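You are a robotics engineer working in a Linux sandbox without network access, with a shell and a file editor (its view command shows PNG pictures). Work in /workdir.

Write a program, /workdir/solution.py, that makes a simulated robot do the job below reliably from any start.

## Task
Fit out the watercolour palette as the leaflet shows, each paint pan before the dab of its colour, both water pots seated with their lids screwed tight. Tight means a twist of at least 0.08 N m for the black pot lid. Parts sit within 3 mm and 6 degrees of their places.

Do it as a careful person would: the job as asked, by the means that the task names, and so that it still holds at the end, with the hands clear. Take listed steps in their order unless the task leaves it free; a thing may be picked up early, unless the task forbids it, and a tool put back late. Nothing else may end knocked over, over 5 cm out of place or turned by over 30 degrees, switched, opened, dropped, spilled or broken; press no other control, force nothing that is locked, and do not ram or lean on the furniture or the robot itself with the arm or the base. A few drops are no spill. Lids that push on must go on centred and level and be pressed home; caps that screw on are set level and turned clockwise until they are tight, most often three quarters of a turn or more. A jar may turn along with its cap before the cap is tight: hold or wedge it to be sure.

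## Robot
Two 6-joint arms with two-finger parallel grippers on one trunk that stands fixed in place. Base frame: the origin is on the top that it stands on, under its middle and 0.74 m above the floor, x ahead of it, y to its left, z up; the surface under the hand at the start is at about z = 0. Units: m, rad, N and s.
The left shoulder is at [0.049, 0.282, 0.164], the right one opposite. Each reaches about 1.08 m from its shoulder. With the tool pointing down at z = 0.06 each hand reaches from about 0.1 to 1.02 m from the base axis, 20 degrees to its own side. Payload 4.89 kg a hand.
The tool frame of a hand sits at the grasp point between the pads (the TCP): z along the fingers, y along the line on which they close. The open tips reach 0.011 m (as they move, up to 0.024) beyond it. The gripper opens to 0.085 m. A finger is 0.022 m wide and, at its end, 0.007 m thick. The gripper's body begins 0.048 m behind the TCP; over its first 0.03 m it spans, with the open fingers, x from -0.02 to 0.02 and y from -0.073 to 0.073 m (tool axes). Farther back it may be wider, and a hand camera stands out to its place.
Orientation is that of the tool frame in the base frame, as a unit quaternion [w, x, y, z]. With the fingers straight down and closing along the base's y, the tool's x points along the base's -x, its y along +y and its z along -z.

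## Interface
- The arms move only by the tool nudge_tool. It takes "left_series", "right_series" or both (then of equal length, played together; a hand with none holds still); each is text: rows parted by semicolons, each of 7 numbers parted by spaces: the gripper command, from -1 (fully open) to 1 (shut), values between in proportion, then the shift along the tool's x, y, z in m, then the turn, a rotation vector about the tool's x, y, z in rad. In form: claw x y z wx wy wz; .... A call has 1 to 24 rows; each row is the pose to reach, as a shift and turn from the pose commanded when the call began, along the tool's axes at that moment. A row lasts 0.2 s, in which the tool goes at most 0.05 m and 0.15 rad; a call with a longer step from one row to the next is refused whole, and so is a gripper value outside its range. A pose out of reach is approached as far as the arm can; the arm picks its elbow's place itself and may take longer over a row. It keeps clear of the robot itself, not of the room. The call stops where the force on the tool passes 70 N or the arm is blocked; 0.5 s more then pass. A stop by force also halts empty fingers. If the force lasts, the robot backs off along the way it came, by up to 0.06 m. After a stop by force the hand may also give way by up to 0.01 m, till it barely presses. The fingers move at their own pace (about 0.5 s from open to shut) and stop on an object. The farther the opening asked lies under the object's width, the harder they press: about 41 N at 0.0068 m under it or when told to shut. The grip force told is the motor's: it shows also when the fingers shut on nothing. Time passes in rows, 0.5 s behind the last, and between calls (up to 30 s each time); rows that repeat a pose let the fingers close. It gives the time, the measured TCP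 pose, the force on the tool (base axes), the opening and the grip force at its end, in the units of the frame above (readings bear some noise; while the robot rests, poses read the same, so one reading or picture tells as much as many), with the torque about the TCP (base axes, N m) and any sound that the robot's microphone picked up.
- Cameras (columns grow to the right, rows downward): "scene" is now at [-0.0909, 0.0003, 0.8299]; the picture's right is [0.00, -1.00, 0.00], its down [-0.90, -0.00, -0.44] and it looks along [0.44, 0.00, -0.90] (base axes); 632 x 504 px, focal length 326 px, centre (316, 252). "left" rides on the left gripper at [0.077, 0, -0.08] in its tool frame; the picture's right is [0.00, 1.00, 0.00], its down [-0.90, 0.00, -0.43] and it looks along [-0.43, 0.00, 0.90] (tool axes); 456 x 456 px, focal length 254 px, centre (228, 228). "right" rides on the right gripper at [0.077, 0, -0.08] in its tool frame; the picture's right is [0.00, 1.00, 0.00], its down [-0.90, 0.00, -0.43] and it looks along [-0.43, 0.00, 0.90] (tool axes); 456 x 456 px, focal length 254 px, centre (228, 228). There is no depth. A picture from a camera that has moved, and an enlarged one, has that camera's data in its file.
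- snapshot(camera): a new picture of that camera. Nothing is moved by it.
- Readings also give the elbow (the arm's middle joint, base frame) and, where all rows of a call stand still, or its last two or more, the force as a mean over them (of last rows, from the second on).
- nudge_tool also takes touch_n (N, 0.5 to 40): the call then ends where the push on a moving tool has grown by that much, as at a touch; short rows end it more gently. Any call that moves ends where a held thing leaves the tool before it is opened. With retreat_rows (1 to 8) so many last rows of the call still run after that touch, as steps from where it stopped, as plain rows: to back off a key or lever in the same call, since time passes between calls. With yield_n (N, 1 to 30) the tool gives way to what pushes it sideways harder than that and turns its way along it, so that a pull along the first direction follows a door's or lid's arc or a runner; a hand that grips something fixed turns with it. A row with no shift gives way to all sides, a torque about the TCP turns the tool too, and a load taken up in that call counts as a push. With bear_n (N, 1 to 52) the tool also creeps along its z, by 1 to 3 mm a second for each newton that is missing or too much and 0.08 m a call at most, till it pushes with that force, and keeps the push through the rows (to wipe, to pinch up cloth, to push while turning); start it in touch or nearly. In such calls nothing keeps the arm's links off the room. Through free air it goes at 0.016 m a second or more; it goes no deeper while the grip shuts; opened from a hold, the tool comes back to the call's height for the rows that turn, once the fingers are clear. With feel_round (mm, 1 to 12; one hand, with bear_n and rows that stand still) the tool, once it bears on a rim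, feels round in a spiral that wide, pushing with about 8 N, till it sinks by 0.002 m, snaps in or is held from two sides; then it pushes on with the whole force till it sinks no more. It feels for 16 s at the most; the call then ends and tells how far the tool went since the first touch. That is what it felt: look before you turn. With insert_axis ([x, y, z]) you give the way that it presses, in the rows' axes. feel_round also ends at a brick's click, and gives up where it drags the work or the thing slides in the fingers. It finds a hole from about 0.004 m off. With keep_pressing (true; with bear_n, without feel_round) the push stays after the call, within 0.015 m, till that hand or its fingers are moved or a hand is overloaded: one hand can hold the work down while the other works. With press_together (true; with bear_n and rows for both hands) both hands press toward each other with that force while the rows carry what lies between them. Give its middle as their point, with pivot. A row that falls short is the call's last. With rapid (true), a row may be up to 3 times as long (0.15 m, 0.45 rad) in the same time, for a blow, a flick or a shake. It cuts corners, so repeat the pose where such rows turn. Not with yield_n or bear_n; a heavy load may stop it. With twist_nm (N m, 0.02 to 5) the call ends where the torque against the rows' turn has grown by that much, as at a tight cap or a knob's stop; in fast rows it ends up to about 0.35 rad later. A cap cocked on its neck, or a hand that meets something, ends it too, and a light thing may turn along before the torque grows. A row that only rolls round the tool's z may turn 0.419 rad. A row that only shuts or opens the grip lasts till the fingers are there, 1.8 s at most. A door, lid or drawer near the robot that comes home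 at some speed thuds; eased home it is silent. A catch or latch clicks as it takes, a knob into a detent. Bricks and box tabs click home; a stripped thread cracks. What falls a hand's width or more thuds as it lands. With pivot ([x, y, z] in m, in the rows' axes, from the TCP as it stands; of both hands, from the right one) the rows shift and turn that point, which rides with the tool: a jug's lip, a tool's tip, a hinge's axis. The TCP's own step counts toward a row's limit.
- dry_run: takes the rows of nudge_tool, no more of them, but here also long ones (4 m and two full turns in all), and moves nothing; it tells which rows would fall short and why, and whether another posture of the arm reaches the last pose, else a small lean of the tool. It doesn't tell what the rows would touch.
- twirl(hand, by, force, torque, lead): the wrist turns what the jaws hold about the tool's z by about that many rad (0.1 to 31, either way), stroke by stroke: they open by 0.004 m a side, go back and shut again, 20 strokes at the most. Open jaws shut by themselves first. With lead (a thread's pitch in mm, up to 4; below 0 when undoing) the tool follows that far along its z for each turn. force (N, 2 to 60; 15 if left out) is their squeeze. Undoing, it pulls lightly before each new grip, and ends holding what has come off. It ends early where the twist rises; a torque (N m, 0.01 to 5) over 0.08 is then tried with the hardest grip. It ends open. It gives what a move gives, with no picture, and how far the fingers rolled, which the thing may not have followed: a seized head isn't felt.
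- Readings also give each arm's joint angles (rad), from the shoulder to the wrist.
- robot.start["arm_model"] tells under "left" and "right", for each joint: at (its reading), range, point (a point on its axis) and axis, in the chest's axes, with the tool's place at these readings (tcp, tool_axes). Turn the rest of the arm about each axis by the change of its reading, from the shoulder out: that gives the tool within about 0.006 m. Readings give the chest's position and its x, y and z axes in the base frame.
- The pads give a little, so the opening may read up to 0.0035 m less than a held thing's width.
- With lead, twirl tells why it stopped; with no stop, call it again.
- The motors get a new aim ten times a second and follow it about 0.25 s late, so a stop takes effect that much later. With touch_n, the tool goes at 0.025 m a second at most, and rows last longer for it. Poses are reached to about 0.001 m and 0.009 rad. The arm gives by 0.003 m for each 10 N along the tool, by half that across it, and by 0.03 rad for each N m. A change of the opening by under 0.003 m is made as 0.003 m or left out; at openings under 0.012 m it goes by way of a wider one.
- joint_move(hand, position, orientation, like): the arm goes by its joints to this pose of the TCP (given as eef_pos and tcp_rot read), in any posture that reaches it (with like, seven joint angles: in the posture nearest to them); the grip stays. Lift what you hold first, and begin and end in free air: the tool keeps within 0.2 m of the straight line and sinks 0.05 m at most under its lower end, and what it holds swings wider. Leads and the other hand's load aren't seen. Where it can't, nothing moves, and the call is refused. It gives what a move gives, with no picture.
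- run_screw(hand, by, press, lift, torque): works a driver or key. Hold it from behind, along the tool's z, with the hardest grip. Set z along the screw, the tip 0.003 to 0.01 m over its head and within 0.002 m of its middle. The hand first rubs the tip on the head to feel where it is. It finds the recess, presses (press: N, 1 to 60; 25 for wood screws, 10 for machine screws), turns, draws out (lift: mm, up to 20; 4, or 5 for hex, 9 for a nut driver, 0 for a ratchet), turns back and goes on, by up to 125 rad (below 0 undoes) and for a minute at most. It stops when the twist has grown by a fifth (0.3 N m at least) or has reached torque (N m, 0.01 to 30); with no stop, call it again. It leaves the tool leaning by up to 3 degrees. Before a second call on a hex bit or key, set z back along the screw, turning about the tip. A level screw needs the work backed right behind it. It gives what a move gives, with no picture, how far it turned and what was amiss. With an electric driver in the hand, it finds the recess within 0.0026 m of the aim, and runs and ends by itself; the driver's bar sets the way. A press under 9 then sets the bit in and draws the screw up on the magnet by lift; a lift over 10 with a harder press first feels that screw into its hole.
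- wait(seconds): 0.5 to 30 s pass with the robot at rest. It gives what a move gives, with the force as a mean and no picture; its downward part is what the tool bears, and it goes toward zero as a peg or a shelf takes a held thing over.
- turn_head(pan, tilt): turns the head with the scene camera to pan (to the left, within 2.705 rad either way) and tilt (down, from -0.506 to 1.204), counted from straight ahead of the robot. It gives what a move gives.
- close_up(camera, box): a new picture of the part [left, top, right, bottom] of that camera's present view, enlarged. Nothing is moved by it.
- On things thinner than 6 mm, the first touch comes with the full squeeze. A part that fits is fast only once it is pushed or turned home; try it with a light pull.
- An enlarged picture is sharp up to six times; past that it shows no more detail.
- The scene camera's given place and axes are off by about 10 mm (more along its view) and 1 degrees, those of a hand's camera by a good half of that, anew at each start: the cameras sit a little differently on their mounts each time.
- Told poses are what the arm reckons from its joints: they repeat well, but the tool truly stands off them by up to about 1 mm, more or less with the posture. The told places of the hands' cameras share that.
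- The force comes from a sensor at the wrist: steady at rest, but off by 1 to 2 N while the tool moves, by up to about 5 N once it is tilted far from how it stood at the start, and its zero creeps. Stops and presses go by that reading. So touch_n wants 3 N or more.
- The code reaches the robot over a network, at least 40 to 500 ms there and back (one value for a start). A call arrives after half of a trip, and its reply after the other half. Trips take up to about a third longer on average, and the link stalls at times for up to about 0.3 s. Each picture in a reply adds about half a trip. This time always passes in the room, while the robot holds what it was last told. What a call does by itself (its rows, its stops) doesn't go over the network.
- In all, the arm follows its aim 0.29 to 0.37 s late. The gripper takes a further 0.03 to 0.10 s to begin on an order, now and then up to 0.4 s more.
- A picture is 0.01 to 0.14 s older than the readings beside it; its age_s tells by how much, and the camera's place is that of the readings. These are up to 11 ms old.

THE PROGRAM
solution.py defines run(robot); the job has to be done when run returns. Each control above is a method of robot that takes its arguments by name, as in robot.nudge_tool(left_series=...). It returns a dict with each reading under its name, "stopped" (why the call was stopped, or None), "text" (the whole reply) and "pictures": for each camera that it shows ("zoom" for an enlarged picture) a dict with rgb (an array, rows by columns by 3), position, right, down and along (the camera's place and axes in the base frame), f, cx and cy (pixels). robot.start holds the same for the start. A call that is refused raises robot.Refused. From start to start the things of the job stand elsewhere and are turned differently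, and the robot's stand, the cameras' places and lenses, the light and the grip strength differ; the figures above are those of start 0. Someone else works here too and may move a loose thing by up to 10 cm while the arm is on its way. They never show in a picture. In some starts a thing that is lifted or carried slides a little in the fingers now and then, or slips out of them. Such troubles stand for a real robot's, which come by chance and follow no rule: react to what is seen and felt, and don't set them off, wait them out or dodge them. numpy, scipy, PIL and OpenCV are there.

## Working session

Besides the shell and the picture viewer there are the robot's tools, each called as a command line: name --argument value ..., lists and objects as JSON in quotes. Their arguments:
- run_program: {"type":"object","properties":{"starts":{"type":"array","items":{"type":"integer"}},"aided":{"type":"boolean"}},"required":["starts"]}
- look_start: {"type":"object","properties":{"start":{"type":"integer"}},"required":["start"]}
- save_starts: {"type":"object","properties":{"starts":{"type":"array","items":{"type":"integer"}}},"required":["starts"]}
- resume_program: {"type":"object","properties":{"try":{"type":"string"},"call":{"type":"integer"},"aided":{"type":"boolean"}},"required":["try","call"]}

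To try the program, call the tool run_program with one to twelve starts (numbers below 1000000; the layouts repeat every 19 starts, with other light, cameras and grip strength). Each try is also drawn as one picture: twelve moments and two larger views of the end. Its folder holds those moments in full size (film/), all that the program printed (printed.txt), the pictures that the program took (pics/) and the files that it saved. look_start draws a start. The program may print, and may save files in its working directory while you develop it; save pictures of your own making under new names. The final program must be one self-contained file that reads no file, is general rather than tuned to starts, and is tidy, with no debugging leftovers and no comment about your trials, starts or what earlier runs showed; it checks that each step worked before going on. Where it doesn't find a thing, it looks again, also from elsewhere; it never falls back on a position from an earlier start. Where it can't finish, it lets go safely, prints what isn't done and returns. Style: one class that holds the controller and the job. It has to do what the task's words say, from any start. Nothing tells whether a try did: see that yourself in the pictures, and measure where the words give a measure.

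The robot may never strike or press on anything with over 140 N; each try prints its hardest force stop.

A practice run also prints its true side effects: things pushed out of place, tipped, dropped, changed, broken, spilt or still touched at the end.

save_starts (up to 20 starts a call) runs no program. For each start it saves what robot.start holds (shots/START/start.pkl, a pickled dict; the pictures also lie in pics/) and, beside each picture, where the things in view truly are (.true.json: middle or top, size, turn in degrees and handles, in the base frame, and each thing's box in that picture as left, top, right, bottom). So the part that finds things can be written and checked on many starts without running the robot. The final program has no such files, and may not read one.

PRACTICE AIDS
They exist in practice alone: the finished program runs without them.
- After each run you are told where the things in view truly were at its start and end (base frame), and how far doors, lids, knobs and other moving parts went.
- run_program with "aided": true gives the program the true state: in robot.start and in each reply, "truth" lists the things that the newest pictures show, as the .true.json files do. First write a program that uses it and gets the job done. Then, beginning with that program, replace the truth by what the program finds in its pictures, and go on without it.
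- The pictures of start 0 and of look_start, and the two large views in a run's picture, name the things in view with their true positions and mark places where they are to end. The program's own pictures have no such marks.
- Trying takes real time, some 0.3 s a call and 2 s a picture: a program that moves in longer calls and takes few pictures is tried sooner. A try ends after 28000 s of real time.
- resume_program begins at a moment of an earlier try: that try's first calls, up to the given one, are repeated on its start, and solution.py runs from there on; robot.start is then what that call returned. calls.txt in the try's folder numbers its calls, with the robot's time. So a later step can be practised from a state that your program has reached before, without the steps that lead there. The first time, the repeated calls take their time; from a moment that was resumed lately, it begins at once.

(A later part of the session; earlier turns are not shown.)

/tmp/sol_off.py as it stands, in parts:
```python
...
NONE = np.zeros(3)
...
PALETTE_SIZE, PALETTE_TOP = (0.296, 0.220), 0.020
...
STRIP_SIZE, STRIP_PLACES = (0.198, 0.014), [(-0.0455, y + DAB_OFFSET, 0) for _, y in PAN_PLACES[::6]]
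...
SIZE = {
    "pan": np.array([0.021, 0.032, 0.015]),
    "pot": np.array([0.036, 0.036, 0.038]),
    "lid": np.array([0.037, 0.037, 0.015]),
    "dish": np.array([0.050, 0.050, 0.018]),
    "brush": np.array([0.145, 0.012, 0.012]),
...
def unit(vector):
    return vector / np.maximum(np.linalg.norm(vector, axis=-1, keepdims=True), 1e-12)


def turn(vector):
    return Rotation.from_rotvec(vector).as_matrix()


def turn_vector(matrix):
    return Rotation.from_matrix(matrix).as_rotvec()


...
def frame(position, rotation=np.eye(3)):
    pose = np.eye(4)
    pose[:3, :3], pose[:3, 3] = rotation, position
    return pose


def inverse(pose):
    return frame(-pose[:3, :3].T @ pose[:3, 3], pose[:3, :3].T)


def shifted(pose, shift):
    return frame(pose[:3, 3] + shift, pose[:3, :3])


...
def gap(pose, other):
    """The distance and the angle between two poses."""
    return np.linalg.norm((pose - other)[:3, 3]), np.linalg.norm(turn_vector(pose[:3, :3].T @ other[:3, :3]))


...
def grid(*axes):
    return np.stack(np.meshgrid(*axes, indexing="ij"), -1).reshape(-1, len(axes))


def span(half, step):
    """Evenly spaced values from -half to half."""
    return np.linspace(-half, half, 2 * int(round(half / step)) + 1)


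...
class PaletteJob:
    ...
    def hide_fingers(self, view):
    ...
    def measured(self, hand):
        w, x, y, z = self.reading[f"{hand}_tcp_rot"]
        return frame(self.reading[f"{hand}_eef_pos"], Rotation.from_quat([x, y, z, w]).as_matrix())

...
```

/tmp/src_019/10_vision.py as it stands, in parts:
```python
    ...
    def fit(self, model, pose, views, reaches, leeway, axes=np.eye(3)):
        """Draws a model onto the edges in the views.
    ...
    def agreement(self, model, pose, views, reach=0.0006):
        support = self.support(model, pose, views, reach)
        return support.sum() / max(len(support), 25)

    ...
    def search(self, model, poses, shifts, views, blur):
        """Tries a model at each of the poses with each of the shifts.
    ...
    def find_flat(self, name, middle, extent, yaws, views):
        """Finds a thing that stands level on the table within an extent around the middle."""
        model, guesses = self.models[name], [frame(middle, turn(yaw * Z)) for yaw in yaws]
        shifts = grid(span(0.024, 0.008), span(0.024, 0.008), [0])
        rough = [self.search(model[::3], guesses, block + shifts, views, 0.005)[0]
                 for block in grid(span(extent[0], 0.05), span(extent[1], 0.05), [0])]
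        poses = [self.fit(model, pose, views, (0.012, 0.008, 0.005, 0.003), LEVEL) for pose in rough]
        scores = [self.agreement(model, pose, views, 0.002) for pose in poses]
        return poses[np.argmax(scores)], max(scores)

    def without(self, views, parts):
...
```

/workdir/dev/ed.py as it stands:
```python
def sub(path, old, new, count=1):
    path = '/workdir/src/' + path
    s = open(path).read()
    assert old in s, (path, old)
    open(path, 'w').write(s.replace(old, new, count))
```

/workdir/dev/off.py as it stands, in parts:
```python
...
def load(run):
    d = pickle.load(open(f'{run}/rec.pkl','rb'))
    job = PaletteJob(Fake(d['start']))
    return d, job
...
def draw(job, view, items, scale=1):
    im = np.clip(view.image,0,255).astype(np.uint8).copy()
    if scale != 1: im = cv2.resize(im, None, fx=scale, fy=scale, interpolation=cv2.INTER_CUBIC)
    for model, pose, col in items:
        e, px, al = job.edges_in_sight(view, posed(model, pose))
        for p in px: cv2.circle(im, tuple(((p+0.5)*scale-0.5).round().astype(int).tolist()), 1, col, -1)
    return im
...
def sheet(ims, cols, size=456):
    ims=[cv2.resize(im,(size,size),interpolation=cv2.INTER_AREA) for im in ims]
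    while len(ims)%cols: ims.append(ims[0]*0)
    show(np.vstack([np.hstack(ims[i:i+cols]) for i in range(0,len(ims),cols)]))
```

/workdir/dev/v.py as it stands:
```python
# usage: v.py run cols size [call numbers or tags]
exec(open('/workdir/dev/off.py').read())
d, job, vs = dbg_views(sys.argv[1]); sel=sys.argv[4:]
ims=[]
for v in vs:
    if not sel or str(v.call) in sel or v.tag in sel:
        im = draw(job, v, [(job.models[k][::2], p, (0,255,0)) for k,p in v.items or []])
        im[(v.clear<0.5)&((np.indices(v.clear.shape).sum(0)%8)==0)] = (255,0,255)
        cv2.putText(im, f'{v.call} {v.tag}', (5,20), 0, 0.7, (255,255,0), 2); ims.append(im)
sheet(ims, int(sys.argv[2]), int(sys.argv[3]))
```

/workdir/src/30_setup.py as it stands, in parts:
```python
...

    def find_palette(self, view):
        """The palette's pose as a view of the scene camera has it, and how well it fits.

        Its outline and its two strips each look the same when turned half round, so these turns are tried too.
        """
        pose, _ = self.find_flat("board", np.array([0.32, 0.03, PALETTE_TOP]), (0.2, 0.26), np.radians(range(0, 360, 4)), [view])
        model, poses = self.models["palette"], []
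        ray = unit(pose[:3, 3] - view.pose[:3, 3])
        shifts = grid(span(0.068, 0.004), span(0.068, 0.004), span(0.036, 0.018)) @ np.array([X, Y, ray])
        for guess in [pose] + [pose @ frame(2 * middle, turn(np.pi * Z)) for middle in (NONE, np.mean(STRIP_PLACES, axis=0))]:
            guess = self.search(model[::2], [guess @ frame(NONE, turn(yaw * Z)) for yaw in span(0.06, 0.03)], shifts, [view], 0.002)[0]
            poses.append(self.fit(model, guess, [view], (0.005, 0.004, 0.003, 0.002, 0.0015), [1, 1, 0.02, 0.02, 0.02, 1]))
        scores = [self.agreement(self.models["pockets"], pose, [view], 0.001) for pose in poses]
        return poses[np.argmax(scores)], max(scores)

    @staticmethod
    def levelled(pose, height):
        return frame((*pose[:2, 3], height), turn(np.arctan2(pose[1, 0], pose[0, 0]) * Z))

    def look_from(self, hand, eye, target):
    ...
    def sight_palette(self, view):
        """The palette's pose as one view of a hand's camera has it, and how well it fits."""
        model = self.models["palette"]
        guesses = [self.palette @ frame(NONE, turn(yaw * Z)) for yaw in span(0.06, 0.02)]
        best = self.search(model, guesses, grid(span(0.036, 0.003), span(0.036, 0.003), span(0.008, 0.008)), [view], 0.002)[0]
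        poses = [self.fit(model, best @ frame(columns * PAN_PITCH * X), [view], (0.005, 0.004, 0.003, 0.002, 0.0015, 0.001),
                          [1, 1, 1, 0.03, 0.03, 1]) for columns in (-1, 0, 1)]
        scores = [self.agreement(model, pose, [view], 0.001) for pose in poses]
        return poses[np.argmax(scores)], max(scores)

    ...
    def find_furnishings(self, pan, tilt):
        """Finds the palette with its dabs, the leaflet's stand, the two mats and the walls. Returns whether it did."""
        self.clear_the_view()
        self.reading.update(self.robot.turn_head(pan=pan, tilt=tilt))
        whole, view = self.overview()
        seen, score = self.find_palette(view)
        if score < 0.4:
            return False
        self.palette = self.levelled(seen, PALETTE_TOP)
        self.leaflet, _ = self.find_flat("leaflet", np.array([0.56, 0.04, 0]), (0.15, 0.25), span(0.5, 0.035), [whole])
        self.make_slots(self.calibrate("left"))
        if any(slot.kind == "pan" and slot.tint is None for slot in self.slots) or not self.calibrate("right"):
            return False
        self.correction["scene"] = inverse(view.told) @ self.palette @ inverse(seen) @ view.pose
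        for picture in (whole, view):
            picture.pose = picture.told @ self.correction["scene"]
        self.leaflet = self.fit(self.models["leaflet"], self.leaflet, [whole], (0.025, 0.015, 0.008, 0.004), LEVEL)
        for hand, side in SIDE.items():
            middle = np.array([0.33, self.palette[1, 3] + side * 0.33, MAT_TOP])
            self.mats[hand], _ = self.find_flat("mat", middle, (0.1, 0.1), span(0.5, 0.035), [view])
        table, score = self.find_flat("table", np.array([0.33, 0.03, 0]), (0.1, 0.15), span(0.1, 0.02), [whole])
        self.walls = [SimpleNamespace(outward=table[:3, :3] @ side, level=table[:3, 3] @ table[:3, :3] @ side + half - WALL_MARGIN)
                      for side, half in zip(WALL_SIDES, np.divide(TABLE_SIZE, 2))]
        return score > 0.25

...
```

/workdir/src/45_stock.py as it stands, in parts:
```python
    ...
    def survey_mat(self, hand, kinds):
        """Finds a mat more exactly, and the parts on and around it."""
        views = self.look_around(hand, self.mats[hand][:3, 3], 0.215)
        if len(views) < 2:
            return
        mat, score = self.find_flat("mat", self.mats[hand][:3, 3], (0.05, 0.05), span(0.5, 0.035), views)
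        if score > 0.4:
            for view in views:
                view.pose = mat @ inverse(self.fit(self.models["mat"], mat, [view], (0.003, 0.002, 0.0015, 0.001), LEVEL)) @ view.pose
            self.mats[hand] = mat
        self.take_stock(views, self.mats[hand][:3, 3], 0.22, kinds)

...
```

```bash
cd /workdir; export OMP_NUM_THREADS=1 OPENBLAS_NUM_THREADS=1; cat > /tmp/e.py <<'EOF'
exec(open('/workdir/dev/ed.py').read())
sub('10_vision.py', '''        """Finds a thing that stands level on the table within an extent around the middle."""''',
 '''        """Where a thing may stand level on the table within an extent around the middle: poses with their scores, the best first."""''')
sub('10_vision.py', '''        scores = [self.agreement(model, pose, views, 0.002) for pose in poses]
        return poses[np.argmax(scores)], max(scores)
''', '''        return sorted(((pose, self.agreement(model, pose, views, 0.002)) for pose in poses), key=lambda entry: -entry[1])
''')
s=open('/workdir/src/30_setup.py').read()
a=s.index('    def find_palette'); b=s.index('    @staticmethod\n    def levelled')
s=s[:a]+'''    def find_palette(self, view):
        """The palette's pose as a view of the scene camera has it, and how well it fits.

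        Its outline and its two strips each look the same when turned half round, so these turns are tried too.
        """
        model, found = self.models["palette"], []
        turns = [np.eye(4)] + [frame(2 * middle, turn(np.pi * Z)) for middle in (NONE, np.mean(STRIP_PLACES, axis=0))]
        boards = self.find_flat("board", np.array([0.32, 0.03, PALETTE_TOP]), (0.2, 0.26), np.radians(range(0, 360, 4)), [view])
        for guess in (board @ half_turn for board, _ in boards[:4] for half_turn in turns):
            ray = unit(guess[:3, 3] - view.pose[:3, 3])
            shifts = grid(span(0.068, 0.004), span(0.068, 0.004), span(0.036, 0.018)) @ np.array([X, Y, ray])
            for pose in self.search(model[::2], [guess @ frame(NONE, turn(yaw * Z)) for yaw in span(0.06, 0.03)], shifts, [view], 0.002)[:3]:
                pose = self.fit(model, pose, [view], (0.005, 0.004, 0.003, 0.002, 0.0015), [1, 1, 0.02, 0.02, 0.02, 1])
                found.append((pose, self.agreement(self.models["pockets"], pose, [view], 0.001)))
            if max(score for _, score in found) > 0.82:
                break
        return max(found, key=lambda entry: entry[1])

'''+s[b:]
s=s.replace('span(0.5, 0.035), [whole])','span(0.5, 0.035), [whole])[0]').replace('span(0.5, 0.035), [view])','span(0.5, 0.035), [view])[0]').replace('span(0.1, 0.02), [whole])','span(0.1, 0.02), [whole])[0]')
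s=s.replace('''        if score < 0.4:
            return False
        self.palette = self.levelled(seen''','''        if score < 0.62:
            return False
        self.palette = self.levelled(seen''')
open('/workdir/src/30_setup.py','w').write(s)
sub('45_stock.py','span(0.5, 0.035), views)','span(0.5, 0.035), views)[0]')
EOF
python /tmp/e.py; grep -n find_flat src/*; cat > dev/fp.py <<'EOF'
exec(open('/workdir/dev/off.py').read())
rng=np.random.default_rng(int(os.environ.get('SEED',0))); K=float(os.environ.get('K',0))
for run in sys.argv[1:]:
    d, job = load(run)
    if 'truth' not in d['start']: continue
    p0=next(t for t in d['start']['truth'] if 'palette' in t['name']); T=frame(p0['centre'][:2]+[0.02],turn(np.radians(p0['yaw'])*Z))
    sc=[v for v in d['dbg'] if v['camera']=='scene' and v['tag']=='cal'][1::2]
    for v in sc[:1]:
        v = dict(v); im = cv2.imdecode(v.pop('rgb'), 1).astype(np.float32); cl = cv2.imdecode(v.pop('clear'), 0).astype(np.float32)
        view=SimpleNamespace(**v, image=im, clear=cl, fields={}); view.pose=view.told
        c=d['correction']['scene']
        if K: view.pose=view.told@c@frame(K*rng.normal(size=3)*(0.008,0.008,0.016),turn(K*rng.normal(size=3)*0.012))
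        log=[]; orig=job.agreement
        job.agreement=lambda m,p,vs,r=0.0006: (log.append((r,orig(m,p,vs,r))), log[-1][1])[1]
        t=time.time(); pose,s=job.find_palette(view); job.agreement=orig
        e=inverse(view.pose)@view.told@c
        g=gap(pose,T); print(run[5:], f"{g[0]*1000:.0f} mm {np.degrees(g[1]):.0f} deg s {s:.2f} n {sum(r==0.001 for r,_ in log)//3} {time.time()-t:.0f}s", (e[:3,3]*1000).round(), np.degrees(turn_vector(e[:3,:3])).round(1), 'BAD' if s<0.82 else '')
EOF
time (python dev/fp.py runs/017_* runs/018_* runs/025_start114 > /tmp/a.txt &  K=2 python dev/fp.py runs/019_* runs/025_* > /tmp/b.txt; wait); cat /tmp/a.txt; echo; cat /tmp/b.txt
```

```text
src/10_vision.py:185:    def find_flat(self, name, middle, extent, yaws, views):
src/30_setup.py:24:        boards = self.find_flat("board", np.array([0.32, 0.03, PALETTE_TOP]), (0.2, 0.26), np.radians(range(0, 360, 4)), [view])
src/30_setup.py:100:        self.leaflet, _ = self.find_flat("leaflet", np.array([0.56, 0.04, 0]), (0.15, 0.25), span(0.5, 0.035), [whole])[0]
src/30_setup.py:110:            self.mats[hand], _ = self.find_flat("mat", middle, (0.1, 0.1), span(0.5, 0.035), [view])[0]
src/30_setup.py:111:        table, score = self.find_flat("table", np.array([0.33, 0.03, 0]), (0.1, 0.15), span(0.1, 0.02), [whole])[0]
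src/45_stock.py:88:        mat, score = self.find_flat("mat", self.mats[hand][:3, 3], (0.05, 0.05), span(0.5, 0.035), views)[0]
017_start1 15 mm 1 deg s 0.90 n 1 6s [ -3.  -6. -15.] [-0.5  0.  -0.7] 
017_start2 13 mm 1 deg s 0.90 n 1 6s [-13.  -5.  -8.] [-0.6  0.3  0.3] 
017_start4 31 mm 1 deg s 0.90 n 2 6s [-23. -42. -18.] [-3.6  1.5 -0.6] 
017_start6 16 mm 1 deg s 0.89 n 1 5s [-2. -8. -0.] [ 0.5  0.1 -0.7] 
017_start7 12 mm 1 deg s 0.88 n 1 5s [-9.  2. -7.] [-0.4  0.8  0.2] 
017_start8 24 mm 1 deg s 0.91 n 1 6s [ 16. -38. -15.] [-1.6 -1.7 -0.9] 
018_start0 23 mm 1 deg s 0.90 n 1 6s [ -9. -13.  10.] [ 0.3 -0.1 -0. ] 
018_start10 13 mm 1 deg s 0.90 n 1 5s [-7. -7. -6.] [-0.9  0.  -0.3] 
018_start11 17 mm 1 deg s 0.89 n 1 5s [-6. -6. -3.] [ 0.2  1.2 -0.5] 
018_start12 25 mm 2 deg s 0.91 n 1 6s [-1. -4. 14.] [-1.6  0.1  0.1] 
018_start14 18 mm 1 deg s 0.91 n 1 6s [ 7. -4.  3.] [-0.   0.6 -0.4] 
018_start16 23 mm 2 deg s 0.90 n 1 5s [  6. -52.  -7.] [-2.3 -0.8  1.3] 
018_start17 32 mm 2 deg s 0.87 n 1 5s [-3. -9. -3.] [ 0.7 -1.3  1.1] 
018_start18 17 mm 2 deg s 0.90 n 1 6s [ 13. -22.  -4.] [-1.3 -1.6  1.5] 
018_start9 18 mm 1 deg s 0.91 n 1 5s [ 8.  2. 15.] [-0.   0.1  0.4] 
025_start114 29 mm 1 deg s 0.91 n 3 6s [ 11. -36. -27.] [-1.6 -0.4 -0.4] 

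019_start100 24 mm 1 deg s 0.89 n 1 6s [ -2.   2. -20.] [-0.1  0.7 -0.5] 
019_start101 49 mm 2 deg s 0.90 n 1 6s [-21. -16.  22.] [ 1.7  0.9 -0.1] 
019_start102 65 mm 2 deg s 0.92 n 1 6s [38.  3. 39.] [1.  0.7 0.4] 
019_start103 17 mm 2 deg s 0.90 n 1 5s [ -7. -16.   5.] [-1.9  0.9 -0.5] 
019_start104 28 mm 3 deg s 0.90 n 1 5s [-14.  -2.  24.] [ 1.3  0.6 -0.3] 
019_start105 20 mm 1 deg s 0.90 n 1 5s [16.  3.  5.] [-0.7 -0.3 -0.5] 
019_start106 58 mm 3 deg s 0.91 n 1 6s [ 10.   1. -25.] [-2.1  1.7 -2.1] 
019_start107 58 mm 3 deg s 0.91 n 1 5s [-22. -11.  -9.] [ 0.4 -2.  -2.7] 
019_start108 58 mm 2 deg s 0.90 n 1 6s [-29. -20. -12.] [ 1.7  0.  -0.9] 
019_start109 50 mm 2 deg s 0.89 n 1 6s [ 20.  -6. -14.] [-1.   1.6  0.9] 
025_start110 57 mm 1 deg s 0.89 n 1 6s [  7.  19. -55.] [ 0.7 -0.5  0.4] 
025_start111 74 mm 3 deg s 0.90 n 7 7s [-26. -20. -21.] [ 3.  -0.1 -0.9] 
025_start112 61 mm 3 deg s 0.91 n 1 5s [-17.  12. -58.] [ 1.8  0.9 -1.3] 
025_start113 47 mm 2 deg s 0.89 n 1 5s [ -0. -32.  -7.] [0.9 0.5 1.5] 
025_start114 48 mm 3 deg s 0.91 n 1 5s [ 20. -11. -19.] [-1.8  1.  -2.3] 
025_start115 43 mm 2 deg s 0.91 n 1 5s [  4. -26.  13.] [ 1.  -0.3 -1.4] 
025_start116 52 mm 3 deg s 0.89 n 1 5s [-3.  8. 43.] [ 1.9 -0.7 -1.4] 
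025_start117 36 mm 2 deg s 0.91 n 1 4s [  2.  18. -27.] [ 1.8  1.  -0.9] 
025_start118 42 mm 0 deg s 0.89 n 1 4s [36. -6. 19.] [-0.2  0.1 -0.3] 
025_start119 60 mm 2 deg s 0.90 n 1 4s [-10.  12. -46.] [-1.  -1.2 -1.6] 
real	2m10.578s
user	3m46.809s
sys	0m2.206s
```

```bash
cd /workdir; export OMP_NUM_THREADS=1 OPENBLAS_NUM_THREADS=1; cat > /tmp/e.py <<'EOF'
exec(open('/workdir/dev/ed.py').read())
sub('30_setup.py', '''for yaw in span(0.06, 0.02)]
        best = self.search(model, guesses, grid(span(0.036, 0.003), span(0.036, 0.003), span(0.008, 0.008)), [view], 0.002)[0]''',
'''for yaw in span(0.08, 0.02)]
        best = self.search(model, guesses, grid(span(0.054, 0.003), span(0.054, 0.003), span(0.008, 0.008)), [view], 0.002)[0]''')
EOF
python /tmp/e.py; awk '$1<=380' runs/025_start118/log.txt | cut -c1-170
```

```text
    7 #5 find_palette 0.91
   29 #22 calibrate left 4
   53 #44 calibrate right 4
   67 #65 STOCK [ 0.35 -0.34  0.01] r0.22 views 3 cpu 4 gone [] new 8 [] missing {'pan': 12}
   87 #88 STOCK [0.35 0.29 0.01] r0.22 views 3 cpu 6 gone [] new 12 ['pan@[195 376  13] tilt 23 ag 0.96 ev 0.41'] missing {}
   87 #88 PLAN paint pan 1 try 1 pan@[312 193  17] tilt 0 left cost 0.93 w 0.032 lean 0/0 
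  100 #92   again ag 0.95 d[ 0.26  0.08 -0.54] r[0.1 0.  0.1]
  109 #100   held ag [0.81 0.71 0.7  0.81 0.78 0.84] d[ 0.01 -1.11 -0.48] r[ 0.  -1.2 -0.1]
  109 #101   palette ag [0.78 0.77] n 342 d[ 1.6  -0.17  0.  ] r[0.  0.  0.1]
  116 #105   push 1.8s d[-0.7  0.  -4.4] r[-0.1  0.1  0.1] []
  117 #106   press d[-1.43  0.15  0.86] r[-0.1  0.2  0. ] F [-5.   1.1  6.9] calls 5
  122 #110   again ag 0.98 d[ 1.98 -0.47 -0.43] r[ 0.5 -0.2 -0. ]
  122 #111   palette ag [0.8 0.8] n 508 d[ 0.05 -0.19  0.  ] r[ 0.   0.  -0.1]
  122 #111 PLAN paint pan 2 try 1 pan@[481 381  17] tilt 1 left cost 0.92 w 0.032 lean 1/0 
  126 #115   again ag 0.96 d[ 0.37 -0.08 -0.61] r[ 0.5  0.1 -0.4]
  136 #123   held ag [0.79 0.76 0.79 0.82 0.68 0.82] d[-0.01 -0.98 -0.16] r[-0.   0.4 -0.1]
  136 #124   palette ag [0.75 0.75] n 378 d[0.1  0.06 0.  ] r[0. 0. 0.]
  144 #128   push 1.7s d[-0.2  0.  -0.2] r[ 0.2 -0.2  0. ] []
  154 #130   FEEL 9.2s d[-5.9  2.  -4.4] r[-0.7  1.7 -0.3] ['the left tool went since the first touch: [-0.0056, 0.002, -0.0044]']
  155 #131   press d[-5.38  1.69 -0.38] r[-0.8  1.  -0.1] F [-1.6  0.8  1.5] calls 7
  159 #135   again ag 0.99 d[ 2.54 -0.02 -0.76] r[ 0.7 -0.1  0.3]
  159 #136   palette ag [0.76 0.76] n 550 d[-2.38  0.95  0.  ] r[0.  0.  0.7]
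  159 #136 PLAN paint pan 3 try 1 pan@[215 174  17] tilt 1 left cost 0.92 w 0.032 lean 1/0 
  165 #140   again ag 0.93 d[-0.    0.5  -0.43] r[-0.1  0.3 -0. ]
  177 #148   held ag [0.81 0.8  0.81 0.84 0.66 0.67] d[-0.01 -0.95 -0.  ] r[-0.1  0.   0. ]
  177 #149   palette ag [0.78 0.78] n 422 d[-0.24  0.09  0.  ] r[0.  0.  0.1]
  184 #153   push 1.8s d[-1.2  0.1 -1.4] r[0.2 0.  0.2] []
  191 #155   FEEL 6.2s d[-0.5  0.3 -3.4] r[0.6 0.1 0.3] ['the left tool went since the first touch: [-0.0004, 0.0004, -0.0033]']
  192 #156   press d[-1.84  0.18 -0.33] r[ 0.4 -0.   0.5] F [0.3 0.8 0.9] calls 7
  196 #160   again ag 0.99 d[ 2.01  0.09 -0.65] r[ 1.  -0.3  0.7]
  196 #161   palette ag [0.81 0.81] n 546 d[0.09 0.56 0.  ] r[0.  0.  0.1]
  196 #161 PLAN paint pan 4 try 1 pan@[380 317  17] tilt 1 left cost 0.92 w 0.032 lean 1/0 
  204 #165   again ag 0.93 d[-0.01  0.78 -0.48] r[-0.1  0.  -0.2]
  216 #173   held ag [0.77 0.77 0.77 0.78 0.67 0.58] d[-0.01 -1.02 -0.28] r[-0.3 -0.4  0.3]
  216 #174   palette ag [0.77 0.77] n 421 d[0.01 0.2  0.  ] r[0. 0. 0.]
  223 #178   push 1.7s d[-0.4 -0.2 -0.5] r[ 0.2 -0.2  0.1] []
  231 #180   FEEL 6.5s d[-1.5 -0.7 -3.4] r[ 0.6 -0.7 -0.1] ['the left tool went since the first touch: [-0.0015, -0.0007, -0.0034]']
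  232 #181   press d[-2.59 -0.99  0.36] r[ 0.5 -0.3  0.3] F [0.3 0.2 0.4] calls 7
  236 #185   again ag 0.99 d[ 2.11  0.15 -0.38] r[ 0.5 -0.4  0.5]
  236 #186   palette ag [0.78 0.78] n 504 d[-0.22 -0.79  0.  ] r[ 0.   0.  -0.1]
  236 #186 PLAN paint pan 5 try 1 pan@[299 422  16] tilt 1 left cost 1.24 w 0.032 lean 10/10 
  244 #191   again ag 0.97 d[ 0.12  0.54 -0.6 ] r[-0.1  0.  -0. ]
  259 #200   held ag [0.71 0.71 0.7  0.87 0.88 0.88] d[-1.46 -0.8   1.11] r[-0.3  0.8  0.3]
  259 #201   palette ag [0.8 0.8] n 420 d[ 0.13 -0.03  0.  ] r[0. 0. 0.]
  266 #205   push 1.8s d[-1.2 -0.7 -1.3] r[ 0.2 -0.1 -0. ] []
  269 #207   press d[-1.71 -0.64 -0.35] r[-0.1  0.  -0. ] F [-3.1 -1.8  0.9] calls 6
  273 #211   again ag 0.99 d[ 1.85  1.08 -0.53] r[ 0.8 -0.5  0.1]
  273 #212   palette ag [0.78 0.78] n 476 d[-0.08  0.02  0.  ] r[ 0.  0. -0.]
  273 #212 PLAN paint pan 6 try 1 pan@[450 283  16] tilt 0 left cost 0.93 w 0.032 lean 0/0 
  278 #216   again ag 0.97 d[-0.06  0.06 -0.55] r[ 0.2 -0.  -0.2]
  288 #224   held ag [0.73 0.72 0.73 0.75 0.62 0.6 ] d[-0.01 -1.04 -0.38] r[-0.1  0.5 -0. ]
  288 #225   palette ag [0.79 0.79] n 387 d[ 0.09 -0.09  0.  ] r[ 0.  0. -0.]
  295 #229   push 1.7s d[ 0.2 -0.1 -0.1] r[ 0.2 -0.2  0.2] []
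  305 #231   FEEL 9.2s d[-3.2  0.6 -4.6] r[ 0.2  1.2 -0.3] ['the left tool went since the first touch: [-0.0031, 0.0006, -0.0047]']
  306 #232   press d[-2.58  0.41  0.25] r[ 0.1  0.6 -0.2] F [-0.3 -0.1  0. ] calls 7
  310 #236   again ag 0.99 d[ 2.12 -0.02 -0.42] r[ 0.8  0.1 -0. ]
  310 #237   palette ag [0.79 0.79] n 417 d[-0.46  0.16  0.  ] r[0. 0. 0.]
  310 #237 PLAN paint pan 7 try 1 pan@[316 316  17] tilt 1 left cost 0.91 w 0.032 lean 1/0 
  316 #241   again ag 0.84 d[-0.15  0.33 -0.44] r[ 0.2  0.3 -0.1]
  326 #249   held ag [0.73 0.81 0.81 0.79 0.81 0.81] d[-0.01 -0.83  0.67] r[ 0.   1.  -0.2]
  326 #250   palette ag [0.8 0.8] n 298 d[ 0.08 -0.2   0.  ] r[ 0.  0. -0.]
  334 #254   push 1.7s d[ 0.1 -0.1 -0.2] r[ 0.2  0.2 -0. ] []
  335 #255   press d[-0.89 -0.49  2.2 ] r[ 0.3  0.5 -0.1] F [-6.  -0.4  6.4] calls 5
  339 #259   again ag 0.99 d[ 0.81  0.28 -0.28] r[ 0.9  0.6 -0.3]
  339 #260   palette ag [0.76 0.76] n 420 d[0.07 0.23 0.  ] r[ 0.  0. -0.]
  339 #260 PLAN paint pan 8 try 1 pan@[434 165  17] tilt 1 left cost 0.93 w 0.032 lean 1/0 
  343 #264   again ag 0.98 d[ 0.03  0.18 -0.5 ] r[-0.2 -0.  -0.1]
  352 #272   held ag [0.82 0.78 0.82 0.83 0.72 0.68] d[-0.01 -1.09 -0.27] r[-0.1  0.1 -0.1]
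  352 #273   palette ag [0.76 0.76] n 323 d[ 0.24 -0.1   0.  ] r[0. 0. 0.]
  360 #277   push 1.7s d[-0.3  0.  -0.1] r[ 0.1 -0.1  0.2] []
  370 #279   FEEL 9.8s d[-5.8  0.7 -4.8] r[-0.1  0.2  0.2] ['the left tool went since the first touch: [-0.0055, 0.0007, -0.0048]']
  372 #280   press d[-5.15  0.3   0.54] r[0.2 0.2 0.5] F [-1.1 -0.8  0.7] calls 7
  376 #284   again ag 0.99 d[ 2.1  -0.49 -0.62] r[ 0.8 -0.   0.4]
  376 #285   palette ag [0.78 0.79] n 414 d[-2.39 -0.33  0.  ] r[0.  0.  0.6]
  376 #285 PLAN paint pan 9 try 1 pan@[382 267  17] tilt 0 left cost 0.92 w 0.032 lean 0/0 
  380 #289   again ag 0.96 d[-0.04  0.16 -0.49] r[-0.1 -0.   0.4]
```

```bash
cd /workdir; export OMP_NUM_THREADS=1 OPENBLAS_NUM_THREADS=1; python dev/v.py runs/025_start118 3 500 123 124 135 148 149 160
```

```text
(no output)
```

View /tmp/v.png

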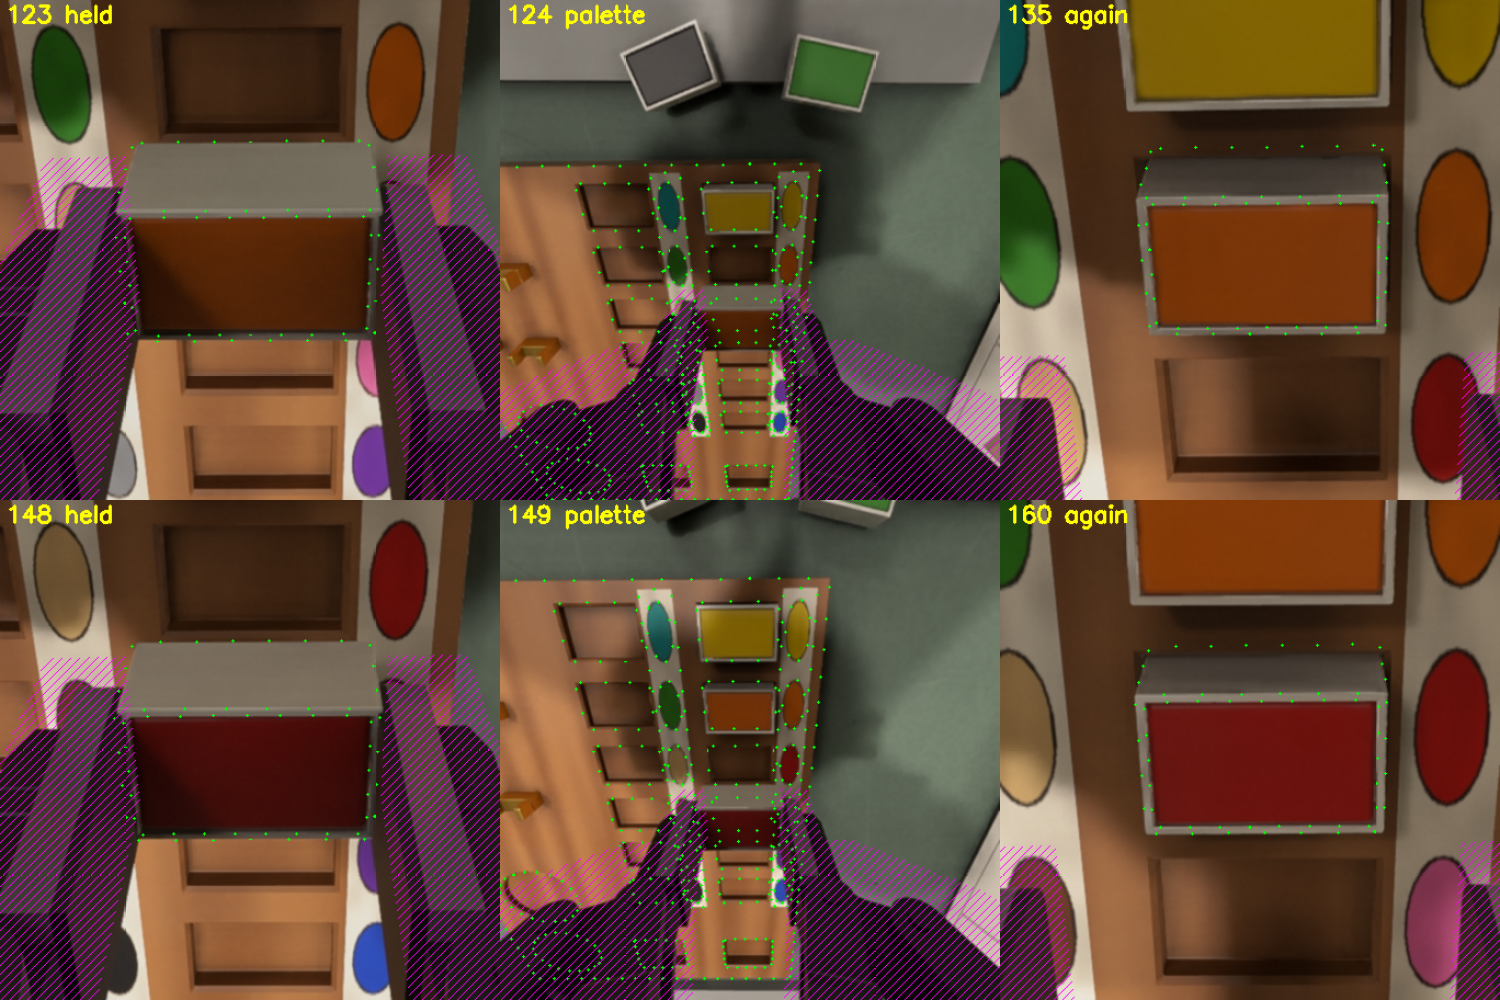

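```bash
cd /workdir; export OMP_NUM_THREADS=1 OPENBLAS_NUM_THREADS=1; cat > dev/hy.py <<'EOF'
# per run and hand: held offset in tool axes, and where the released part is then seen (tool axes, from the true tool pose at release)
exec(open('/workdir/dev/off.py').read())
rows=[]
for run in sys.argv[1:]:
    d,job=load(run); log=d['log']; vs=d['dbg']; out={}
    for i,v in enumerate(vs[:-2]):
        if v['tag']=='held' and vs[i+1]['tag']=='palette' and vs[i+2]['tag']=='again' and vs[i+2]['call']-v['call']<14:
            hand=v['camera']; kind,pose=v['items'][0]; held=inverse(v['tool'])@pose
            a=vs[i+2]; calls=log[v['call']:a['call']]
            w=[r[f'{hand}_gripper_width'] for _,_,r in calls]; k=next((j for j in range(1,len(w)) if w[j]>w[0]+0.003),None)
            if k is None: continue
            job.reading=calls[k][2]; T=job.measured(hand); seen=inverse(T)@a['items'][0][1]
            feel=any('feel_round' in kw for _,kw,_ in calls)
            out.setdefault((hand,kind),[]).append(np.r_[held[:3,3]*1000,seen[:3,3]*1000,feel])
    for (hand,kind),a in out.items():
        a=np.array(a); rows+= [(run,hand,kind,r) for r in a]
        if kind=='pan' and len(a)>5: print(run[5:],hand,len(a),f"held y {np.median(a[:,1]):.2f} sd {a[:,1].std():.2f} | seen y {np.median(a[:,4]):.2f} sd {a[:,4].std():.2f} | dx {np.median(a[:,3]-a[:,0]):.2f} sd {(a[:,3]-a[:,0]).std():.2f} feel {int(a[:,6].sum())}")
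for kind in SIZE:
    a=np.array([r for _,_,k,r in rows if k==kind]); print(kind,len(a),'rms seen y',np.sqrt((a[:,4]**2).mean()).round(2),'rms seen-held y',np.sqrt(((a[:,4]-a[:,1])**2).mean()).round(2),'slope',np.polyfit(a[:,1],a[:,4],1).round(2),'x diff',(a[:,3]-a[:,0]).mean().round(2),(a[:,3]-a[:,0]).std().round(2),'feel',a[:,6].mean().round(2))
pickle.dump(rows,open('/tmp/hy.pkl','wb'))
EOF
python dev/hy.py runs/016_* runs/017_* runs/018_* runs/019_* runs/025_*
```

```text
Traceback (most recent call last):
  File "/workdir/dev/hy.py", line 10, in <module>
    w=[r[f'{hand}_gripper_width'] for _,_,r in calls]; k=next((j for j in range(1,len(w)) if w[j]>w[0]+0.003),None)
       ~^^^^^^^^^^^^^^^^^^^^^^^^^
KeyError: 'left_gripper_width'
```

```bash
cd /workdir; export OMP_NUM_THREADS=1 OPENBLAS_NUM_THREADS=1; sed -i "s/calls=log\[v\['call'\]:a\['call'\]\]/calls=[c for c in log[v['call']:a['call']] if f'{hand}_gripper_width' in c[2]]/" dev/hy.py; python dev/hy.py runs/016_* runs/017_* runs/018_* runs/019_* runs/025_*
```

```text
016_start13 left 12 held y -0.07 sd 0.16 | seen y -1.17 sd 0.79 | dx -0.28 sd 0.61 feel 6
016_start15 left 13 held y 0.44 sd 0.17 | seen y 0.82 sd 0.20 | dx 0.03 sd 0.75 feel 2
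016_start3 left 12 held y -1.32 sd 0.24 | seen y -0.77 sd 0.12 | dx -0.35 sd 0.58 feel 5
016_start5 left 12 held y 0.37 sd 0.13 | seen y 0.62 sd 0.20 | dx -0.18 sd 0.48 feel 5
017_start1 left 12 held y -0.02 sd 0.14 | seen y 0.16 sd 0.22 | dx -0.34 sd 0.43 feel 0
017_start2 left 12 held y 0.11 sd 0.21 | seen y -0.48 sd 0.12 | dx -0.52 sd 0.48 feel 0
017_start4 left 12 held y -0.55 sd 0.17 | seen y -0.60 sd 0.27 | dx -0.66 sd 0.77 feel 2
017_start6 left 12 held y 1.29 sd 0.17 | seen y 0.39 sd 0.20 | dx 0.67 sd 0.42 feel 0
017_start7 left 12 held y -0.60 sd 0.36 | seen y -0.57 sd 0.12 | dx -0.19 sd 0.64 feel 0
017_start8 left 13 held y -0.80 sd 0.19 | seen y -0.74 sd 0.32 | dx 0.49 sd 1.15 feel 0
018_start0 left 12 held y -0.16 sd 0.11 | seen y 0.24 sd 0.12 | dx 0.61 sd 0.75 feel 1
018_start10 left 12 held y 1.23 sd 0.33 | seen y 0.59 sd 0.33 | dx 1.41 sd 0.87 feel 4
018_start11 left 12 held y 0.65 sd 0.24 | seen y 1.36 sd 0.21 | dx 0.66 sd 0.70 feel 2
018_start12 left 14 held y 0.97 sd 0.15 | seen y -0.44 sd 0.19 | dx 0.66 sd 0.65 feel 0
018_start14 left 12 held y 1.25 sd 0.23 | seen y 0.98 sd 0.34 | dx -0.20 sd 0.85 feel 3
018_start16 left 12 held y 1.01 sd 0.11 | seen y -0.52 sd 0.32 | dx 0.13 sd 0.47 feel 2
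018_start17 left 11 held y 0.70 sd 0.11 | seen y 0.60 sd 0.17 | dx 0.30 sd 0.63 feel 0
018_start18 left 12 held y -0.16 sd 0.20 | seen y -0.16 sd 0.12 | dx 0.03 sd 0.63 feel 0
018_start9 left 12 held y 0.08 sd 0.13 | seen y 0.35 sd 0.13 | dx -0.21 sd 0.52 feel 2
019_start100 left 12 held y -0.22 sd 0.21 | seen y 0.56 sd 0.14 | dx -0.07 sd 0.58 feel 1
019_start101 left 12 held y 1.29 sd 0.18 | seen y -0.34 sd 0.34 | dx 0.37 sd 0.63 feel 2
019_start102 left 13 held y -0.89 sd 0.30 | seen y -0.71 sd 0.28 | dx 0.02 sd 0.84 feel 1
019_start103 left 11 held y 1.24 sd 0.15 | seen y 0.97 sd 0.41 | dx 0.42 sd 0.89 feel 0
019_start104 left 12 held y 0.72 sd 0.22 | seen y 0.71 sd 0.17 | dx 0.49 sd 0.73 feel 0
019_start105 left 13 held y -0.27 sd 0.12 | seen y -0.59 sd 0.12 | dx -0.47 sd 0.68 feel 1
019_start106 left 12 held y -0.83 sd 0.05 | seen y 0.38 sd 0.43 | dx 0.23 sd 0.54 feel 2
019_start107 left 13 held y 0.94 sd 0.26 | seen y 0.90 sd 0.20 | dx 1.04 sd 0.68 feel 2
019_start108 left 12 held y -1.03 sd 0.15 | seen y -0.19 sd 0.23 | dx -0.26 sd 0.75 feel 2
019_start109 left 12 held y 0.04 sd 0.18 | seen y 0.24 sd 0.30 | dx -0.36 sd 0.73 feel 1
025_start110 left 12 held y -1.26 sd 0.10 | seen y -0.88 sd 0.22 | dx -0.03 sd 0.88 feel 0
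025_start111 left 12 held y -0.23 sd 0.08 | seen y -0.62 sd 0.15 | dx -0.42 sd 0.59 feel 1
025_start112 left 12 held y -0.38 sd 0.21 | seen y -0.14 sd 0.24 | dx 0.08 sd 0.59 feel 0
025_start113 left 12 held y 0.12 sd 0.07 | seen y 0.29 sd 0.15 | dx 0.20 sd 0.44 feel 0
025_start114 left 12 held y -0.79 sd 0.19 | seen y -0.42 sd 0.19 | dx -0.33 sd 0.45 feel 0
025_start115 left 12 held y 0.22 sd 0.09 | seen y -0.68 sd 0.13 | dx -0.82 sd 0.63 feel 0
025_start116 left 12 held y 1.37 sd 0.22 | seen y -0.45 sd 0.64 | dx 0.18 sd 0.39 feel 1
025_start117 left 12 held y -0.04 sd 0.10 | seen y 0.09 sd 0.27 | dx 0.65 sd 0.52 feel 0
025_start118 left 12 held y -0.96 sd 0.14 | seen y 1.00 sd 0.65 | dx 0.03 sd 0.67 feel 7
025_start119 left 12 held y 0.98 sd 0.34 | seen y 0.32 sd 0.15 | dx 1.07 sd 0.74 feel 2
pan 473 rms seen y 0.67 rms seen-held y 0.77 slope [0.38 0.  ] x diff 0.09 0.83 feel 0.12
pot 80 rms seen y 0.42 rms seen-held y 0.24 slope [ 0.9  -0.03] x diff 0.13 0.51 feel 0.05
lid 77 rms seen y 0.73 rms seen-held y 0.53 slope [1.2  0.35] x diff 0.42 0.53 feel 0.01
dish 86 rms seen y 0.45 rms seen-held y 0.35 slope [0.75 0.05] x diff 0.33 0.61 feel 0.28
brush 82 rms seen y 0.67 rms seen-held y 0.53 slope [ 1.11 -0.11] x diff 0.16 1.54 feel 0.0
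```

```bash
cd /workdir; export OMP_NUM_THREADS=1 OPENBLAS_NUM_THREADS=1; cat > dev/hz0.py <<'EOF'
# collect held views with the later sighting as reference
exec(open('/workdir/dev/off.py').read())
cases=[]
for run in sys.argv[1:]:
    d,job=load(run); log=d['log']; vs=d['dbg']; mine=[]
    for i,v in enumerate(vs[:-2]):
        if v['tag']=='held' and vs[i+1]['tag']=='palette' and vs[i+2]['tag']=='again' and vs[i+2]['call']-v['call']<14:
            hand=v['camera']; kind,pose=v['items'][0]; held=inverse(v['tool'])@pose
            a=vs[i+2]; calls=[c for c in log[v['call']:a['call']] if f'{hand}_gripper_width' in c[2]]
            w=[r[f'{hand}_gripper_width'] for _,_,r in calls]; k=next((j for j in range(1,len(w)) if w[j]>w[0]+0.003),None)
            if k is None or vs[i-1]['tag']!='again': continue
            job.reading=calls[k][2]; T=job.measured(hand); seen=inverse(T)@a['items'][0][1]
            b=vs[i-1]; pc=[c for c in log[b['call']:v['call']] if f'{hand}_gripper_width' in c[2]]
            w=[r[f'{hand}_gripper_width'] for _,_,r in pc]; k=next((j for j in range(1,len(w)) if w[j]<w[0]-0.004),None)
            if k is None: continue
            job.reading=pc[k][2]; exp=inverse(job.measured(hand))@b['items'][0][1]; exp[1,3]=0
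            feel=any('feel_round' in kw for _,kw,_ in calls)
            mine.append(dict(run=run,hand=hand,kind=kind,view={q:v[q] for q in v if q!='clear'},held=held,seen=seen,exp=exp,feel=feel))
    cases+=mine
pickle.dump(cases,open('/tmp/hz.pkl','wb')); print(len(cases))
EOF
python dev/hz0.py runs/016_* runs/017_* runs/018_* runs/019_* runs/025_*; ls -la /tmp/hz.pkl; cat > dev/hz1.py <<'EOF'
exec(open('/workdir/dev/off.py').read())
cases=pickle.load(open('/tmp/hz.pkl','rb')); d,job=load('runs/025_start118')
def mk(c,extra):
    v=dict(c['view']); im=cv2.imdecode(v.pop('rgb'),1).astype(np.float32); view=SimpleNamespace(**v,image=im,fields={},clear=np.ones(im.shape[:2],np.float32))
    view.opening=v['opening']-0.004+extra; return job.hide_fingers(view)
ref={}
for c in cases: ref.setdefault((c['run'],c['hand'],c['kind']),[]).append(c['seen'][1,3])
pans=[c for c in cases if c['kind']=='pan' and c['hand']=='left'][::3]
model=job.models['pan']
for extra in (0.004,0.006,0.008,0.011):
    res=[]
    for c in pans:
        view=mk(c,extra); axes=view.tool[:3,:3]; base=c['held'].copy(); base[1,3]=0; base=view.tool@base
        leeway=[0.0001,0.001,0.002,0.015,0.08,0.015]
        poses=[job.fit(model,shifted(base,y*axes[:,1]),[view],r,leeway,axes) for y,r in [(0,(0.0015,0.001,0.0006,0.0004))]+[(y,(0.0006,0.0004,0.0004)) for y in span(0.0016,0.0008)]]
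        sc=[job.agreement(model,p,[view],0.0004) for p in poses]; ys=[(inverse(view.tool)@p)[1,3] for p in poses]
        r=np.median(ref[c['run'],c['hand'],'pan']); res.append((ys[0]-r,ys[np.argmax(sc)]-r,c['held'][1,3]-r,-r))
    res=np.array(res)*1000; print(extra,'rms single/multi/old/zero',np.sqrt((res**2).mean(0)).round(2),'>1mm',(np.abs(res)>1).mean(0).round(2))
EOF
time python dev/hz1.py
```

```text
780
-rw-r--r-- 1 agent agent 175513326 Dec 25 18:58 /tmp/hz.pkl
0.004 rms single/multi/old/zero [0.76 0.79 0.76 0.64] >1mm [0.21 0.22 0.2  0.08]
0.006 rms single/multi/old/zero [0.65 0.77 0.76 0.64] >1mm [0.17 0.24 0.2  0.08]
0.008 rms single/multi/old/zero [0.63 0.68 0.76 0.64] >1mm [0.15 0.17 0.2  0.08]
0.011 rms single/multi/old/zero [0.63 0.7  0.76 0.64] >1mm [0.15 0.17 0.2  0.08]
real	0m28.839s
user	0m26.971s
sys	0m0.218s
```

```bash
cd /workdir; export OMP_NUM_THREADS=1 OPENBLAS_NUM_THREADS=1; cat > dev/hz2.py <<'EOF'
exec(open('/workdir/dev/hz1.py').read().split("for extra in")[0])
ims=[]
for run in ('025_start118','025_start116','019_start101','018_start16','016_start13','019_start106'):
    c=[c for c in cases if run in c['run'] and c['kind']=='pan'][3]
    view=mk(c,0.008); axes=view.tool[:3,:3]; r=np.median(ref[c['run'],c['hand'],'pan'])
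    base=c['held'].copy(); base[1,3]=r; base=view.tool@base
    p=job.fit(model,base,[view],(0.0006,0.0004,0.0004),[0.0001,0.001,0.002,0.015,0.08,0.015],axes)
    print(run,(c['held'][1,3]*1000).round(2),(r*1000).round(2),((inverse(view.tool)@p)[1,3]*1000).round(2),job.agreement(model,p,[view],0.0004),job.agreement(model,view.tool@c['held'],[view],0.0004))
    view.image=255*(view.image/255)**0.6
    im=draw(job,view,[(model,view.tool@c['held'],(255,0,0)),(model,base,(0,255,0))],2); ims.append(im[130:780,130:780])
sheet(ims,3,620)
EOF
python dev/hz2.py
```

```text
025_start118 -1.02 1.0 0.47 0.57015216 0.71924144
025_start116 1.23 -0.45 -0.18 0.56451917 0.6970092
019_start101 0.92 -0.34 0.17 0.65289253 0.8200379
018_start16 1.05 -0.52 -0.55 0.4944289 0.6071636
016_start13 0.06 -1.31 -1.0 0.60907507 0.73127186
019_start106 -0.82 0.38 0.18 0.6391719 0.6708378
```

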